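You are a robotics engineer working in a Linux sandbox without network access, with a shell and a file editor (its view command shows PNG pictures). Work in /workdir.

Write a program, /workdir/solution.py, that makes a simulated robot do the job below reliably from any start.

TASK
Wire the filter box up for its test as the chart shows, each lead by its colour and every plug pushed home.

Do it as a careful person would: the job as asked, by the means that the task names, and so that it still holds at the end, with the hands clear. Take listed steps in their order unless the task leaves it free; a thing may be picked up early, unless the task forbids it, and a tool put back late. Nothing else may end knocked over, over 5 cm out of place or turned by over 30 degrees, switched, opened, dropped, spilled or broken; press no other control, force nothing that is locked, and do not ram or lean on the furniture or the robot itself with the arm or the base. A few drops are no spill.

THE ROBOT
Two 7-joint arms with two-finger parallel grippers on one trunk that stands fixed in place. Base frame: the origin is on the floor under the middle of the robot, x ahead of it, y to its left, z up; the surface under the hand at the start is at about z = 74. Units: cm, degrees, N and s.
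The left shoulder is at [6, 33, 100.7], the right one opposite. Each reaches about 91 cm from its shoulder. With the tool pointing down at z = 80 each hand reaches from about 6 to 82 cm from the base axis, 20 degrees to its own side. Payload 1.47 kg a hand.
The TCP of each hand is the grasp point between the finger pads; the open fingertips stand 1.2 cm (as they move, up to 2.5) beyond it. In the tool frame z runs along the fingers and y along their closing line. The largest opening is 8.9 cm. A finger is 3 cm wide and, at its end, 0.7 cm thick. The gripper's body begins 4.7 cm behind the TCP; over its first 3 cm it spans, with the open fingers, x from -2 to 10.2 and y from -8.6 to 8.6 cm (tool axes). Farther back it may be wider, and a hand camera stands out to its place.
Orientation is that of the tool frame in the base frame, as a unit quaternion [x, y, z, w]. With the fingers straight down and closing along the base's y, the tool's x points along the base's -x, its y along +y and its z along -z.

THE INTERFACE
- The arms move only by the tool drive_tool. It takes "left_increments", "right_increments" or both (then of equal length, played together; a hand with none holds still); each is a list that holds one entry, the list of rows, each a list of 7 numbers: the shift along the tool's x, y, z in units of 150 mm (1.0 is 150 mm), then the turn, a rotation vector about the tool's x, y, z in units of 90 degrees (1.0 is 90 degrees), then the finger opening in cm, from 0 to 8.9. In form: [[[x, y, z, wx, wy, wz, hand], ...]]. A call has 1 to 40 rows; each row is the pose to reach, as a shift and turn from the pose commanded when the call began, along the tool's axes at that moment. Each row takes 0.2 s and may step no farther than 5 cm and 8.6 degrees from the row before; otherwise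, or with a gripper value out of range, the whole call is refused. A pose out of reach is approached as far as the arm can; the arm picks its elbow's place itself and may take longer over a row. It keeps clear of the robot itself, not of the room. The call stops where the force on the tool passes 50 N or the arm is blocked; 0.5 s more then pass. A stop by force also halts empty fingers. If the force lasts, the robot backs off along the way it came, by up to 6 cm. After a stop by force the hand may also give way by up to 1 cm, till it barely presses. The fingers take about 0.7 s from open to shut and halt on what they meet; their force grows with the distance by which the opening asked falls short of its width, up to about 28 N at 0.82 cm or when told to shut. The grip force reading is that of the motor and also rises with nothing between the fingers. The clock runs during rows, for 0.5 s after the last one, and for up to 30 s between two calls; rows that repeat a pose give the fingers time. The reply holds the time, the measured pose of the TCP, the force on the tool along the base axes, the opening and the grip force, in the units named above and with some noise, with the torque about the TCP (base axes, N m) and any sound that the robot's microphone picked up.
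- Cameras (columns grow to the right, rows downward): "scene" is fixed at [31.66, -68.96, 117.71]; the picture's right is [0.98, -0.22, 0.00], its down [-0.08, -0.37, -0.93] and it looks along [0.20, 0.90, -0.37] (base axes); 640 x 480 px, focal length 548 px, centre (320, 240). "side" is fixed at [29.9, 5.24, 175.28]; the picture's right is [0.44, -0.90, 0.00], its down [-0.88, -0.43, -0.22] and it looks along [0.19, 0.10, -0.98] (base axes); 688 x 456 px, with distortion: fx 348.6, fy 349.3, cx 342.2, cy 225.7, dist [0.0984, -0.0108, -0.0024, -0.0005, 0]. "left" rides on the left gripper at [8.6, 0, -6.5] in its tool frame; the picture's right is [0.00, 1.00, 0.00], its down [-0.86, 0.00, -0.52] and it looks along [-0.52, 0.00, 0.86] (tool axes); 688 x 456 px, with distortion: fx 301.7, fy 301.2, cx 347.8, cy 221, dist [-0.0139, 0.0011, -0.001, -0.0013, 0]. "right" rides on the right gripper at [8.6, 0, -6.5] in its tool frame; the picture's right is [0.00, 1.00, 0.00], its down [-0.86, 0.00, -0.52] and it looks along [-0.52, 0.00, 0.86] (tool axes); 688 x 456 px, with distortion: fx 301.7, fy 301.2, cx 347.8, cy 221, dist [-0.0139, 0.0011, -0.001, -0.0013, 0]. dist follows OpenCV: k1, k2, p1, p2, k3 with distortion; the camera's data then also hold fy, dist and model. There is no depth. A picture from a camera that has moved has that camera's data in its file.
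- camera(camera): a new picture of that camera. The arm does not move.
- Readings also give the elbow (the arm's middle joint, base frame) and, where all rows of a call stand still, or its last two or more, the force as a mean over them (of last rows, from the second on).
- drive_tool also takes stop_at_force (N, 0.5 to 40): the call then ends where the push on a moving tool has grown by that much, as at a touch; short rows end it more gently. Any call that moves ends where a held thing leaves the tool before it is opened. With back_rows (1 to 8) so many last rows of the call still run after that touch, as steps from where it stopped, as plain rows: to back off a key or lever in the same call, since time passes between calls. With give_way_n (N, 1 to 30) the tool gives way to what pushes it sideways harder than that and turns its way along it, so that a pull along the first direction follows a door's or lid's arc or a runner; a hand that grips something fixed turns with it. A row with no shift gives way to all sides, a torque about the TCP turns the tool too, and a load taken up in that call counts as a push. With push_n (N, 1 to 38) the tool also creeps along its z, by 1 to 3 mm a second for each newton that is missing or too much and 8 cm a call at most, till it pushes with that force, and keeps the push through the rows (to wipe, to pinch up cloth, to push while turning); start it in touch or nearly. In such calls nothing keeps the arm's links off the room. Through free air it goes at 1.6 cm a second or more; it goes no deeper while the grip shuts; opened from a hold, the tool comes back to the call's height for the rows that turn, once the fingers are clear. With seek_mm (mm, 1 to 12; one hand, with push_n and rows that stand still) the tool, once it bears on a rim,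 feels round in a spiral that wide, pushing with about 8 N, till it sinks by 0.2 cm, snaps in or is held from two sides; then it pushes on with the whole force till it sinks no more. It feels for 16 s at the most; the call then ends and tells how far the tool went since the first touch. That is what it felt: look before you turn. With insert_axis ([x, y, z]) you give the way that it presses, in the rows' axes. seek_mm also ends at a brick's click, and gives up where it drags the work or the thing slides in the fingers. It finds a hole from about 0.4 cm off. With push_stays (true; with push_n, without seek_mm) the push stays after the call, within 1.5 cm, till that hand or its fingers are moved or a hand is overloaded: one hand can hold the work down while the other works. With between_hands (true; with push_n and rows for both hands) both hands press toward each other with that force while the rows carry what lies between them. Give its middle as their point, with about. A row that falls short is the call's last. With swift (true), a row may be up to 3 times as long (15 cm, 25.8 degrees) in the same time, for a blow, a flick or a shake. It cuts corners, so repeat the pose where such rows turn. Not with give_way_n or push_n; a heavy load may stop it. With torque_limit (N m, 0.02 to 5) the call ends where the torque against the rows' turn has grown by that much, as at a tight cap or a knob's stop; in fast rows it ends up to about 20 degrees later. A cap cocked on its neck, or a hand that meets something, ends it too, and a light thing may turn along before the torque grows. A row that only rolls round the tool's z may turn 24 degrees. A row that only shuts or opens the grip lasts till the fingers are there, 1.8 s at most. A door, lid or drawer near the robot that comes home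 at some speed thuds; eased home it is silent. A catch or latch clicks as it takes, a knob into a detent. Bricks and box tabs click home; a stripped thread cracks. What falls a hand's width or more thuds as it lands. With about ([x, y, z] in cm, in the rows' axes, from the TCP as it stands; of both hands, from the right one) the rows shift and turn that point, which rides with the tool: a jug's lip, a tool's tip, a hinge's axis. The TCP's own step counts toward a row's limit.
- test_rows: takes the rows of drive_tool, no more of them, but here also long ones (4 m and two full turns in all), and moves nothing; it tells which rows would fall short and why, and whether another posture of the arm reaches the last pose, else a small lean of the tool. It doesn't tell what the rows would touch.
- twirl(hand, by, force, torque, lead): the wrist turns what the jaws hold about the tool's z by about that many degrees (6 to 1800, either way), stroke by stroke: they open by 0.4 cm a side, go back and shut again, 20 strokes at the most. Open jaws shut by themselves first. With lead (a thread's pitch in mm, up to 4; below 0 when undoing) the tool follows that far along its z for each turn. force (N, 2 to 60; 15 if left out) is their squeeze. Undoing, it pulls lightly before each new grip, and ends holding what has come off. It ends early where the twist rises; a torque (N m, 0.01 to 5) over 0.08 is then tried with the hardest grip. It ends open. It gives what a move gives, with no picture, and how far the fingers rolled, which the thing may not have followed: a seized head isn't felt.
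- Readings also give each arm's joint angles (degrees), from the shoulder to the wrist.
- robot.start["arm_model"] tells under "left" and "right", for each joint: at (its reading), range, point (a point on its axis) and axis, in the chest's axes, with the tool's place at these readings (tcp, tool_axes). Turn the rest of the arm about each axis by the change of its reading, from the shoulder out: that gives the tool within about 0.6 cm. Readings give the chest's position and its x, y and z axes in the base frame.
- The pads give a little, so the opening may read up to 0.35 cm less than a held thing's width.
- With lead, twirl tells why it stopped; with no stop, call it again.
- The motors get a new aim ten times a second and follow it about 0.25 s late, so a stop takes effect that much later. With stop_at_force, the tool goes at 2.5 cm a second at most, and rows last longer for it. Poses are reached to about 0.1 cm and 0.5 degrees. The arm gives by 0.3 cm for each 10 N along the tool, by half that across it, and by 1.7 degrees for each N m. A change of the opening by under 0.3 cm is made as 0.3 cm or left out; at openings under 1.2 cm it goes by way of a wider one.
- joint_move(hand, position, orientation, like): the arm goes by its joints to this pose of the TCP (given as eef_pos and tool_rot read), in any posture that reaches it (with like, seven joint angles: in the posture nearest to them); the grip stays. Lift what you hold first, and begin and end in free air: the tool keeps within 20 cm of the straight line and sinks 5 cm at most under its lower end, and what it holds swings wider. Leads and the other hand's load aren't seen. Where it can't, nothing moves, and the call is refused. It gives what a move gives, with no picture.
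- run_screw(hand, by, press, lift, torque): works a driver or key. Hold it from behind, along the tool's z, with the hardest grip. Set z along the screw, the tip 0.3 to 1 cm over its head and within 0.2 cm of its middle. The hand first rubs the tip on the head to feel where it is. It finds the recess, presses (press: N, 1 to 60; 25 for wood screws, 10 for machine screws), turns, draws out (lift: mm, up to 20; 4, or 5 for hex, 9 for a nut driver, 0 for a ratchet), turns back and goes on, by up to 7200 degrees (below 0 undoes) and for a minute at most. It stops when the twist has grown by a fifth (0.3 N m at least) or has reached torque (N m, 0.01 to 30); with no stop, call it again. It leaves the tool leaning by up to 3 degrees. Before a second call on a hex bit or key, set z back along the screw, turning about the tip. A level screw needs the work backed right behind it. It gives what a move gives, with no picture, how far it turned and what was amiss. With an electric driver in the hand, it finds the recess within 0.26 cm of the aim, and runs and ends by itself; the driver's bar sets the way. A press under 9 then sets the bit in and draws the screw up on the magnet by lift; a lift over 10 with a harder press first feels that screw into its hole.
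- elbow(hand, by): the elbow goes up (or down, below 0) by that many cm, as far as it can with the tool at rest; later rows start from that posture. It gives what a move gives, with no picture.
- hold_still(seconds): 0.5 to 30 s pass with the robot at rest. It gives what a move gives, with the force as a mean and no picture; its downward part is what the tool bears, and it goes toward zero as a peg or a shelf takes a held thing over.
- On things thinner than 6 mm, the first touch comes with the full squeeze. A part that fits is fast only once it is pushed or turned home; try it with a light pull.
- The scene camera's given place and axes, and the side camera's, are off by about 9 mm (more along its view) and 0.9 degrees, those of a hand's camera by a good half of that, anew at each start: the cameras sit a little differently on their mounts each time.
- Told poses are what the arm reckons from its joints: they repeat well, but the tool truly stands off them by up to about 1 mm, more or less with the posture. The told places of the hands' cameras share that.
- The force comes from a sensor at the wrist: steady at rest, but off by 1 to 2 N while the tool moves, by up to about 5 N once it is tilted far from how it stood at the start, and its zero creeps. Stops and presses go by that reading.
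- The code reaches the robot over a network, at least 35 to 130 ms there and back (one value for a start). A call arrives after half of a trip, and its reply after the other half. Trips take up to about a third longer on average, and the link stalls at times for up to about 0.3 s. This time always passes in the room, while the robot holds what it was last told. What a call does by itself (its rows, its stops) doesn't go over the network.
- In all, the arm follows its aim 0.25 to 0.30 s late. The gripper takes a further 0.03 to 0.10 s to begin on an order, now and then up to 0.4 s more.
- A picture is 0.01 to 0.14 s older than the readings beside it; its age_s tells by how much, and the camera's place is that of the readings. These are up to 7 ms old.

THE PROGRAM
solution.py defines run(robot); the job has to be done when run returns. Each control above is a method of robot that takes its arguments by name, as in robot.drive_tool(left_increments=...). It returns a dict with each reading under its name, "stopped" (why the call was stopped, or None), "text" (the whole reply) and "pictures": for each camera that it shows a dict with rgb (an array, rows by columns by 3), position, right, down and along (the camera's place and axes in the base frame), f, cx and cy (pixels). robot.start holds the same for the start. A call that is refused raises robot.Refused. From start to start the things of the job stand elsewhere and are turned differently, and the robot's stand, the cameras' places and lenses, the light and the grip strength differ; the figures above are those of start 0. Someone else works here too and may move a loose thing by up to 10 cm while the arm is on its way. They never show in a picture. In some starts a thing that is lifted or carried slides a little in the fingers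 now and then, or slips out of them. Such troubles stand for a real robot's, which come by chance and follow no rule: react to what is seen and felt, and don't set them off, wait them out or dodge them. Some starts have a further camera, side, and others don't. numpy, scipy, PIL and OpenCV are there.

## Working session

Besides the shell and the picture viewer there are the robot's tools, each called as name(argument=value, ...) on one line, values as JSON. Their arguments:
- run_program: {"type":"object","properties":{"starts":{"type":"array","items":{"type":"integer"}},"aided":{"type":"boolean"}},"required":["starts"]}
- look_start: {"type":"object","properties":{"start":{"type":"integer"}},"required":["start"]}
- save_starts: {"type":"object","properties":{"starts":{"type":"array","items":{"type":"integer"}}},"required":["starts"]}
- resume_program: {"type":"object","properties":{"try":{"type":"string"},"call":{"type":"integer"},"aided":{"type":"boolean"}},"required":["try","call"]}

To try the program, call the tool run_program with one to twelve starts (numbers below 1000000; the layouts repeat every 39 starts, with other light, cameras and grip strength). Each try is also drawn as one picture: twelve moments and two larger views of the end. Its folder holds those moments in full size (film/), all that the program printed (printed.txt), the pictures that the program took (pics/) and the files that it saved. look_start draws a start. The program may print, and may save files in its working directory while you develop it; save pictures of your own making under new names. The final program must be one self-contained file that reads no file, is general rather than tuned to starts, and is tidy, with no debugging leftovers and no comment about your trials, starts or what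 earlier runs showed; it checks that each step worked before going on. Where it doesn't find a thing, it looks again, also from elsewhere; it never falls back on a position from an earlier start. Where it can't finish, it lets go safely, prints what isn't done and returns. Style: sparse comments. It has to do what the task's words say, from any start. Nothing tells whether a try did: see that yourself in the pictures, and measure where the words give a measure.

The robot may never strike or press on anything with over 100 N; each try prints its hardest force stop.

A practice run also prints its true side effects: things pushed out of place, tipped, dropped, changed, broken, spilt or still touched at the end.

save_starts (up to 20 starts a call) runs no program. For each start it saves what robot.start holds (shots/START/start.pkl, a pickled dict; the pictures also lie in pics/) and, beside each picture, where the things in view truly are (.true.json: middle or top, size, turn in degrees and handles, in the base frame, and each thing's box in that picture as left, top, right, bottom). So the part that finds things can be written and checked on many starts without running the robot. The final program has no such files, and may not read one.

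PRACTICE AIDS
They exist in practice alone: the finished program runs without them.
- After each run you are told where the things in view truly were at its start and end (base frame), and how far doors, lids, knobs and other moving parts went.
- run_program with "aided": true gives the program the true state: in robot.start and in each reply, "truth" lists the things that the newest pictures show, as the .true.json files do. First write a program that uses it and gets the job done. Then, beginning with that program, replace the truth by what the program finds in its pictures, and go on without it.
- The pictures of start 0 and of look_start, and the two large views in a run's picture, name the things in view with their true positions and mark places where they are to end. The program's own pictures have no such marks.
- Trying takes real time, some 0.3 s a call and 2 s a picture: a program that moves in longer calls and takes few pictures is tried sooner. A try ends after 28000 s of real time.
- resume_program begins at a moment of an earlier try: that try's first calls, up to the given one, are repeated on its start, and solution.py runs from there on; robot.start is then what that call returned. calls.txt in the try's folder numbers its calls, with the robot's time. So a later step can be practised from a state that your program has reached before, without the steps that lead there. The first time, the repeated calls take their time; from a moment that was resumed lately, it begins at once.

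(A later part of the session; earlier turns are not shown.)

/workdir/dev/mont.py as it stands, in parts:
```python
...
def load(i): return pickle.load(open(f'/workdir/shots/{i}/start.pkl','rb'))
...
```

```bash
cd /workdir && python - <<'E'
import cv2,numpy as np
d='runs/043_start50027/'
ims=[cv2.imread(d+'pics/%s_right.png'%k)[100:456,120:576] for k in ('067','070','082','085')]
import glob
for f in sorted(glob.glob(d+'film/*.png'))[3:5]:
    a=cv2.imread(f); ims.append(cv2.resize(a[160:400,230:537],(456,356),interpolation=cv2.INTER_CUBIC))
cv2.imwrite('tmp/v.png',np.vstack([np.hstack(ims[i:i+3]) for i in (0,3)]))
E
sed -n '1335,1640p' solution.py
```

```text
    def sight_grip(self, hand, plug, behind):
        """Where the gripped plug is in the tool's frame, or None if the grip is not one to plug in with."""
        view, expected = hand.look(), self.between_fingers(hand, plug, behind)
        seen = fit_plug([view], expected, (1.0, 0.3, 0, 0, 5), held=True)
        held = self.in_tool(hand, seen)
        behind += (seen.face - expected.face) @ expected.axes[:, 0]
        square = abs(hand.width - 2 * PLUG_HALF) < 0.2 and 1.6 < behind < 2.9 and -22 < seen.pitch < 9
        if not square or seen.match < 0.45 or overlaid(view, seen):
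            return None
        if seen.match > 0.75:
            # A gripped plug is midway between the fingers, which shows the camera's remaining error.
            hand.mount = hand.mount - [0.7 * held.face[1], 0, 0, 0, 0, 0]
        return held

    def open_place(self, around, grip, key, turn):
        """The tool's pose with the plug shifted to an open place on the bench."""
        for shift in around.shifts(grip, self.socket(key) - 11 * heading(0)):
            moved = Plug(around.plug.colour, around.plug.face + shift, frame(around.plug.yaw + turn))
            pose = Pose(grip.pose.position + shift, frame(turn) @ grip.pose.axes)
            room = min(box.distance(np.array([moved.face, moved.at(-4)])).min() for box in self.boxes.values())
            if room > 2.5 and moved.middle[0] > self.panel_x - 25 and self.clear_of_boxes(pose):
                return pose
        return grip.pose

    def shift_to(self, hand, around, pose):
        """From under a lead the gripped plug is slid, not lifted."""
        lift = (2.2 if around.open_above() else 0.2) * UP
        hand.move(shifted(hand.pose, lift), shifted(pose, lift), step=0.5, stop_at_force=7)
        self.lower(hand, pose.position[2])

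    @staticmethod
    def lower(hand, z):
        hand.move(shifted(hand.pose, (z - hand.pose.position[2]) * UP), step=0.45, stop_at_force=5)

    def regrip(self, hand, colour, behind):
        """Shift the fingers, loosened round a plug on the bench, to a firm grip; returns as sight_grip does."""
        flat = Plug(colour, (self.bench + PLUG_HALF) * UP, frame(0))
        for _ in range(2):
            hand.stay(2, opening=OPEN)
            view = hand.look()
            guesses = [self.between_fingers(hand, flat, behind + slid) for slid in (0, -1.2, 1.2)]
            seen = max((fit_plug([view], guess, (1.0, 0.5, 0, 15, 0), held=True) for guess in guesses),
                       key=lambda plug: plug.match)
            ahead, aside, _ = (seen.face - guesses[0].face) @ guesses[0].axes
            yaw = guesses[0].yaw + np.clip(wrap(seen.yaw - guesses[0].yaw), -15, 15)
            pose = tip_pose(seen.at(-GRIP_BEHIND_FACE), tool_axes(yaw))
            if seen.match < 0.6 or abs(aside) > 1.6 or not -1.5 < behind + ahead < 7 or not self.clear_of_boxes(pose):
                return None
            hand.move(pose, step=0.4, stop_at_force=6)
            hand.shut()
            behind = GRIP_BEHIND_FACE + (pose.position - hand.pose.position) @ heading(yaw)
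            held = self.sight_grip(hand, flat, behind)
            if held:
                return held
        return None

    @staticmethod
    def in_tool(hand, plug):
        position, axes = hand.pose
        return Plug(plug.colour, (plug.face - position) @ axes, axes.T @ plug.axes, plug.match)

    @staticmethod
    def in_room(hand, held):
        position, axes = hand.pose
        return Plug(held.colour, position + axes @ held.face, axes @ held.axes, held.match)

    def check_hold(self, hand, held, view):
        """The plug's place in the fingers as the picture shows it."""
        seen = fit_plug([view], self.in_room(hand, held), (0, 0.3, 0.4, 0, 6), held=True)
        return self.in_tool(hand, seen) if seen.match > 0.4 else held

    # ---- plugging in

    def holding_pose(self, held, key, gap):
        """The tool's pose with the held plug level, in line with a socket and that far from home."""
        yaw, pin = self.boxes[key[0]].yaw, pin_length(held.colour)
        natural = np.degrees(np.arctan2(held.axes[2, 0], -held.axes[0, 0]))
        axes = tool_axes(yaw, np.clip(natural, TILT - 3, TILT + 17))
        return Pose(self.socket(key) + (pin - gap) * heading(yaw) - axes @ held.at(pin), axes)

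    def carry(self, hand, pose):
        """Take the held plug to a pose, over the seated ones; gives up where its lead pulls or something is met."""
        level = self.bench + SOCKET_HEIGHT + 5
        done = hand.move(raised(hand.pose, level), raised(pose, level), pose, step=1.5, stop_at_force=7)
        return done and hand.width > PLUG_HALF

    def sight_socket(self, view, key):
        """Correct a box's place by its socket's hole, seen between the fingers."""
        box, socket = self.boxes[key[0]], self.socket(key)
        holes = find_rings(view, box.kind, socket, box.yaw, 1.3, 1.2, step=0.04, radius=0.48, least=0.75)
        if not holes:
            return False
        ahead, aside, _ = (view.hit(holes[0][1], socket[2]) - socket) @ frame(box.yaw)
        box.front += aside * heading(box.yaw + 90) + (ahead - np.clip(ahead, -0.15, 0.15)) * heading(box.yaw)
        return True

    def line_up(self, hand, held, key):
        """Bring the held plug before its socket; returns its place in the fingers, or None if that fails."""
        box = self.boxes[key[0]]
        lookouts, measured = [np.array([0, aside * hand.side, 9]) for aside in (3.5, -3.5)], []
        # A camera that sits off the middle sees the socket between the fingers only from a little aside.
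        offset = 0.42 * hand.mount[0]
        while self.carry(hand, shifted(self.holding_pose(held, key, STAND_OFF), offset * heading(box.yaw + 90))):
            view = hand.look()
            held = self.check_hold(hand, held, view)
            if self.sight_socket(view, key) or key[1] in measured:
                return held
            if not lookouts or not self.carry(hand, shifted(self.holding_pose(held, key, STAND_OFF), lookouts.pop())):
                break
            view = hand.look()
            self.follow_boxes(view, key)
            measured = measure_box(view, box, self.free_labels(box.name))
        return None

    def insert(self, hand, held, key):
        """Carry the held plug to its socket and push it in; tells whether it can be let go there."""
        box, held = self.boxes[key[0]], self.line_up(hand, held, key)
        if held is None:
            return False
        depth = self.push(hand, self.holding_pose(held, key, 0), heading(box.yaw), pin_length(held.colour))
        if 'snap' in hand.heard:
            box.front += (self.in_room(hand, held).face - self.socket(key)) * [1, 1, 0]
            self.seated.add(key)
        elif depth < 0.35 and hand.move(shifted(hand.pose, -3 * heading(box.yaw)), step=0.3, stop_at_force=3):
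            return False
        else:
            # Drawing back a plug that sticks would drag its box along, so it is left to be gripped afresh.
            self.unsure.add(key)
        return True

    @staticmethod
    def push(hand, seat, ahead, pin):
        """Push straight or, where the pin meets the rim, feeling for the hole; returns how deep it is in."""
        def depth():
            return (hand.pose.position - seat.position) @ ahead + pin

        hand.move(shifted(seat, -(pin + 0.6) * ahead), step=0.5, stop_at_force=8)
        hand.heard = ''
        free = hand.move(shifted(seat, -(pin - 0.45) * ahead), step=0.12, stop_at_force=5)
        for feeling in (False, True) if free or depth() > 0.3 else (True, False):
            if hand.width < PLUG_HALF or 'snap' in hand.heard or depth() > pin + 0.2:
                break
            if feeling:
                hand.feel_in(ahead)
            else:
                hand.move(shifted(hand.pose, (pin - depth() + 3.5) * ahead), step=0.15, stop_at_force=24)
        return depth()

    def put_back(self, hand, pose):
        self.carry(hand, shifted(pose, 2.5 * UP))
        self.lower(hand, pose.position[2])

    @staticmethod
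    def let_go(hand):
        hand.stay(2, opening=float(np.clip(hand.width + 1.2, OPEN, 8.9)))
        hand.move(shifted(hand.pose, -6.5 * hand.pose.axes[:, 2]), step=2.0)

    def rise(self, hand):
        """Lift the hand from among the leads; one that has caught on a finger pad is tipped off."""
        for _ in range(2):
            if hand.move(raised(hand.pose, hand.high), step=0.5, stop_at_force=4) or not hand.readings['stopped']:
                return
            slack = raised(shifted(hand.pose, -2 * UP), self.bench + 14)
            self.make_room(hand, [shifted(slack, aside * heading(90)) for aside in (-14, 14)])
            hand.move(slack, *(Pose(slack.position, tool_axes(0, 5, roll)) for roll in (48, -48, 0)),
                      opening=8.9, stop_at_force=10)

    def press_home(self, key):
        """Grip a plug that stands in its socket and push it as far as it goes."""
        grip = Grip(0, self.seat_pose(key, 0.7), self.boxes[key[0]].yaw, OPEN, GRIP_BEHIND_FACE, False, True)
        route = self.route(grip)
        hand = self.active = self.choose_hand(route) or self.active
        self.make_room(hand, route)
        if not hand.travel(route[0], route[1:], opening=OPEN, direct=hand.near(route[0], 10)):
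            return
        seen, gap = self.sight_seat(hand.look(), key)
        snapped = key in self.seated
        if seen.match < 0.5 or gap > 0.35:
            self.seated.discard(key)
        grip = grip._replace(pose=shifted(self.seat_pose(key, 0.3), (seen.face - self.socket(key)) * [1, 1, 0]))
        if seen.match > 0.5 and self.close_on(hand, grip):
            hand.heard, ahead = '', heading(grip.yaw)
            if abs(hand.width - 2 * PLUG_HALF) < 0.2:
                hand.move(shifted(hand.pose, (gap + 3) * ahead), step=0.15, stop_at_force=24)
                if key not in self.seated and 'snap' not in hand.heard:
                    # A plug that droops jams under a straight push.
                    hand.feel_in(ahead)
                if snapped or 'snap' in hand.heard or gap < 0.2:
                    self.seated.add(key)
            self.let_go(hand)

    def connect(self, plug, key):
        """One try at a plug: into its socket or, if it lies badly, out into the open."""
        grips = self.best_grips(self.surroundings(plug, []))
        choices = ((self.choose_hand(self.route(grip, goal)), grip, goal) for goal in (key, None) for grip in grips[:4])
        hand, grip, goal = next((choice for choice in choices if choice[0]), (None, None, None))
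        if hand is None:
            return
        self.active = hand
        around = self.inspect(hand, plug, self.route(grip, goal))
        if around is None:
            return
        for grip in self.best_grips(around):
            if hand.arm.path_cost(hand.joints[None], [hand.pose, *self.route(grip)])[0] < 6:
                break
        else:
            return
        place = self.open_place(around, grip, key, 0 if goal else -np.clip(grip.yaw, -35, 35))
        if not self.close_on(hand, grip, place):
            self.missed.append(grip)
            return
        held = None
        if grip.firm and goal and key not in self.awkward:
            held = self.sight_grip(hand, around.plug, grip.behind)
        if held is None:
            self.awkward.discard(key)
            self.missed.append(grip)
            self.shift_to(hand, around, place)
            if goal and 0.12 < hand.width < 2 * PLUG_HALF + 0.3:
                held = self.regrip(hand, plug.colour, grip.behind)
        taken = hand.pose
        if held and self.insert(hand, held, key):
            self.loose[plug.colour].remove(around.plug)
        elif held and hand.width > PLUG_HALF:
            self.awkward.add(key)
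            self.put_back(hand, taken)
        self.let_go(hand)

    def draw_out(self, key, place):
        """For a plug that hangs, hides or defies the grip: pinch its lead near that place and draw it into the open."""
        colour = self.chart[key]
        spot = Plug(colour, [min(place[0], self.panel_x - 3), place[1], self.bench + PLUG_HALF], frame(0))
        reach = [tip_pose(spot.at(-6) + height * UP, tool_axes(0)) for height in (8, 0)]
        hand = self.active = self.choose_hand(reach) or self.active
        views = [self.view_from(hand, Pose(spot.face + [-back, aside, 19], tool_axes(0, 0)), opening=8.9)
                 for back, aside in ((3, -8), (12, 0), (3, 8))]
        shunned = [grip.pose.position for grip in self.missed if not grip.behind]
        shunned += [self.home(other).at(-back) for other in self.seated if self.chart[other] == colour
                    for back in (5, 9, 13)]
        around = self.surroundings(spot, [view for view in views if view])
        grip = next((grip for grip in around.cord_grips(shunned) if self.clear_of_boxes(grip.pose)), None)
        if grip is None:
            return
        route = self.route(grip)
        self.make_room(hand, route)
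        if hand.travel(route[0], route[1:], opening=grip.opening) and self.close_on(hand, grip):
            pull = [-9 if grip.pose.position[0] > self.panel_x - 21 else 9, 0, 0.3]
            hand.move(Pose(grip.pose.position + pull, tool_axes(grip.yaw / 2)), step=0.5, stop_at_force=6)
            self.let_go(hand)
        else:
            self.missed.append(grip)

    def attend(self, plug, key):
        """One go at a socket, whose plug may be missing; returns where to look afterwards."""
        failures = self.failures[key]
        if plug is None:
            self.draw_out(key, self.socket(key) if failures % 2 else self.last_seen.get(key, self.socket(key)))
        elif failures % 4 == 3:
            self.draw_out(key, plug.face)
        else:
            self.connect(plug, key)
        self.rise(self.active)
        if key in self.seated:
            return self.active.pose.position[1]
        self.failures[key] += 1
        return (plug.middle if plug else self.active.pose.position)[1] + (0, 7, -7, 0)[failures % 4]

    def wire(self):
        self.study_leads()
        for _ in range(ROUNDS):
            if not self.unsure and not self.pairs():
                if not self.open_sockets():
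                    # Handling the other leads can work a plug loose, so each gets a last push.
                    for key in sorted(self.seated, key=lambda key: self.socket(key)[1]):
                        self.press_home(key)
                self.survey()
            if not self.open_sockets():
                return
            self.last_seen.update((key, plug.face) for plug, key in self.pairs())
            if self.unsure:
                self.press_home(self.unsure.pop())
                y = self.active.pose.position[1]
            else:
                y = self.attend(*(self.ranked()[0] if self.pairs() else (None, self.open_sockets()[0])))
            self.take_stock(self.active, self.overlook(y))

    def withdraw(self):
        for hand in self.hands.values():
            if hand.opening < PLUG_HALF:
                self.lower(hand, self.bench + PLUG_HALF + FINGER_REACH)
                self.let_go(hand)
            hand.move(raised(hand.pose, hand.high))


def run(robot):
    job = Job(robot)
    try:
        job.take_bearings()
        job.find_chart()
        job.wire()
    except (Trouble, robot.Refused) as trouble:
        print('Stopped:', trouble)
    job.withdraw()
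    missing = ['%s %s' % key for key in job.open_sockets()] if job.chart else ['all']
    if missing:
        print('Not plugged in:', ', '.join(missing))
```

View /workdir/tmp/v.png

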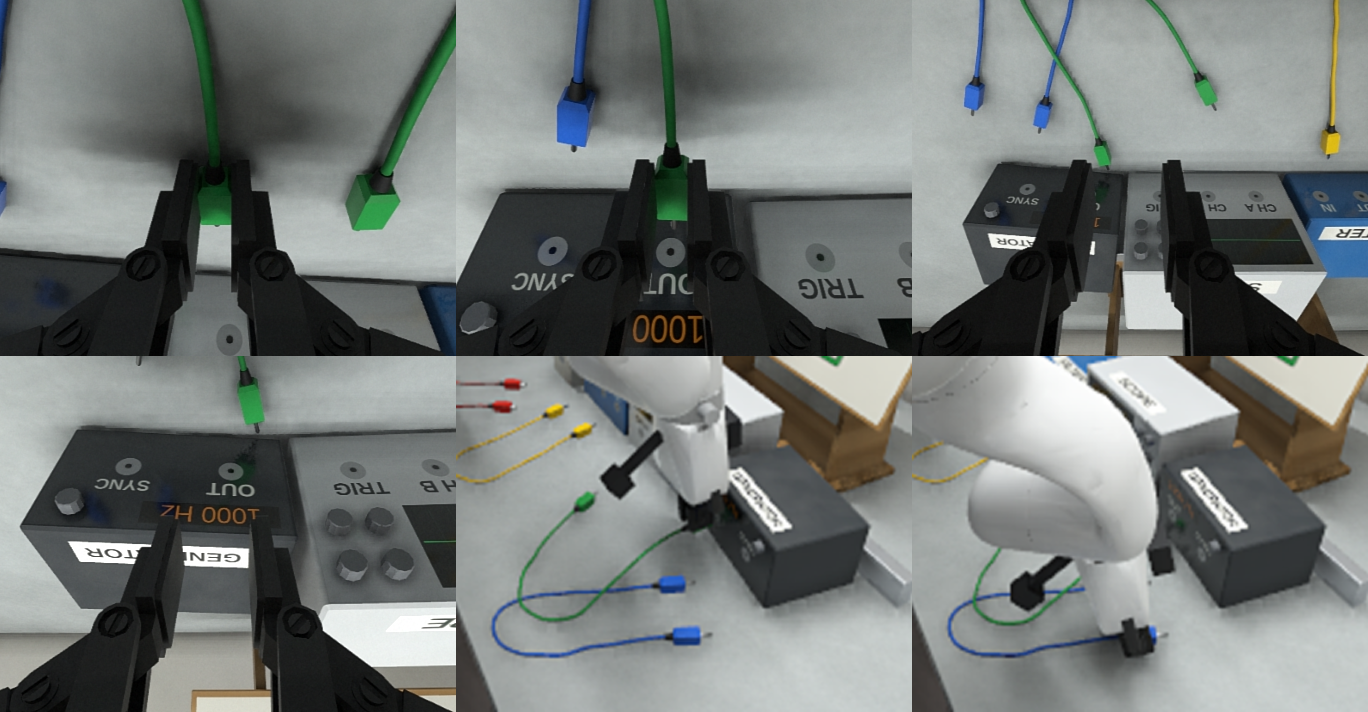

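```bash
cd /workdir && cat runs/043_start50027/pics/070_right.json; echo; cat > tmp/repeats.py <<'E'
import json,glob,numpy as np,sys,os
def tcp(j):
    r,d,a,p=(np.array(j[k],float) for k in ('right','down','along','position'))
    x=-0.86*d-0.52*a; z=-0.52*d+0.86*a
    x/=np.linalg.norm(x); z/=np.linalg.norm(z)
    return p-8.6*x+6.5*z
for d in sorted(glob.glob('runs/04[1-4]_start500*')):
    seq=[]
    for f in sorted(glob.glob(d+'/pics/*.json')):
        b=os.path.basename(f)
        if 'true' in b or b.startswith('000') or not ('left' in b or 'right' in b): continue
        j=json.load(open(f)); t=tcp(j); seq.append((b[:-5],t))
    kinds=''.join('g' if t[2]<77 else 'L' if t[2]<80.5 else '.' for b,t in seq)
    L=[(b,t) for (b,t),k in zip(seq,kinds) if k=='L']
    rep=[(b1,b2) for i,(b1,t1) in enumerate(L) for b2,t2 in L[i+1:] if abs(t1[1]-t2[1])<1.5]
    print(d[5:],len(L),kinds.count('g'),rep)
E
python tmp/repeats.py
```

```text
{"position": [43.14, -22.35, 84.38], "right": [0.0503, 0.9987, -0.0071], "down": [0.6865, -0.0294, 0.7266], "along": [0.7255, -0.0414, -0.6871], "f": 301.7, "cx": 347.8, "cy": 221.0, "fy": 301.2, "dist": [-0.0139, 0.0011, -0.001, -0.0013, 0], "model": "radial", "age_s": 0.025}
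041_start50001 9 8 []
041_start50002 11 5 [('278_left', '282_left')]
041_start50003 11 3 [('115_right', '263_left'), ('188_right', '197_right')]
041_start50004 11 4 [('111_left', '174_left')]
041_start50005 9 3 [('130_right', '133_right')]
041_start50006 8 7 []
041_start50007 10 7 [('124_left', '127_left'), ('143_left', '146_left')]
041_start50008 7 7 []
041_start50009 10 6 [('151_left', '154_left')]
041_start50010 14 0 [('072_right', '130_right'), ('072_right', '133_right'), ('130_right', '133_right'), ('153_right', '156_right'), ('181_left', '239_left'), ('200_left', '202_left'), ('219_left', '221_left')]
041_start50011 10 5 []
041_start50012 10 1 [('205_left', '208_left')]
042_start50013 11 6 [('182_right', '225_right'), ('225_right', '248_right')]
042_start50014 10 6 []
042_start50015 8 6 []
042_start50016 9 7 []
042_start50017 12 1 [('148_left', '150_left'), ('178_left', '182_left')]
042_start50018 11 1 [('109_right', '117_right'), ('182_left', '184_left')]
042_start50019 13 0 [('223_left', '236_left')]
042_start50020 8 8 []
042_start50021 9 7 [('202_left', '205_left')]
042_start50022 11 2 []
042_start50023 10 1 [('206_right', '233_right'), ('233_right', '236_right')]
042_start50024 10 2 []
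043_start50025 9 7 [('121_left', '124_left'), ('248_right', '252_right')]
043_start50026 8 8 []
043_start50027 11 8 [('070_right', '281_right'), ('070_right', '285_right'), ('070_right', '287_right'), ('099_right', '104_right'), ('281_right', '285_right'), ('281_right', '287_right'), ('285_right', '287_right')]
043_start50028 11 5 [('112_left', '114_left')]
043_start50029 9 9 [('160_left', '166_left'), ('183_left', '190_left')]
043_start50030 10 0 []
043_start50031 8 0 []
043_start50032 8 0 []
044_start50033 8 0 []
044_start50034 16 0 [('071_right', '074_right'), ('096_right', '100_right'), ('096_right', '104_right'), ('100_right', '104_right'), ('100_right', '256_right'), ('228_right', '231_right'), ('253_right', '256_right')]
044_start50035 13 1 [('108_left', '152_left'), ('149_left', '191_left')]
044_start50036 11 3 []
044_start50037 8 9 []
044_start50038 10 6 [('145_left', '147_left')]
044_start50039 7 5 []
```

```bash
cd /workdir && sed -i "s/'g' if t\[2\]<77 else 'L' if t\[2\]<80.5/'g' if t[2]<78.6 else 'L' if t[2]<82/" tmp/repeats.py && python tmp/repeats.py
```

```text
041_start50001 8 9 []
041_start50002 8 10 []
041_start50003 8 12 []
041_start50004 8 8 []
041_start50005 8 9 []
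041_start50006 8 8 []
041_start50007 8 9 []
041_start50008 8 8 []
041_start50009 8 9 []
041_start50010 8 9 []
041_start50011 8 9 []
041_start50012 8 11 []
042_start50013 8 9 []
042_start50014 8 8 []
042_start50015 8 9 []
042_start50016 8 8 []
042_start50017 8 9 []
042_start50018 8 10 []
042_start50019 8 10 []
042_start50020 8 8 []
042_start50021 8 11 []
042_start50022 8 8 []
042_start50023 8 9 []
042_start50024 8 9 []
043_start50025 8 11 []
043_start50026 8 8 []
043_start50027 10 11 [('070_right', '287_right'), ('099_right', '104_right')]
043_start50028 8 8 []
043_start50029 8 12 []
043_start50030 8 9 []
043_start50031 8 8 []
043_start50032 8 8 []
044_start50033 8 8 []
044_start50034 8 16 []
044_start50035 8 8 []
044_start50036 8 8 []
044_start50037 8 9 []
044_start50038 8 9 []
044_start50039 8 8 []
```

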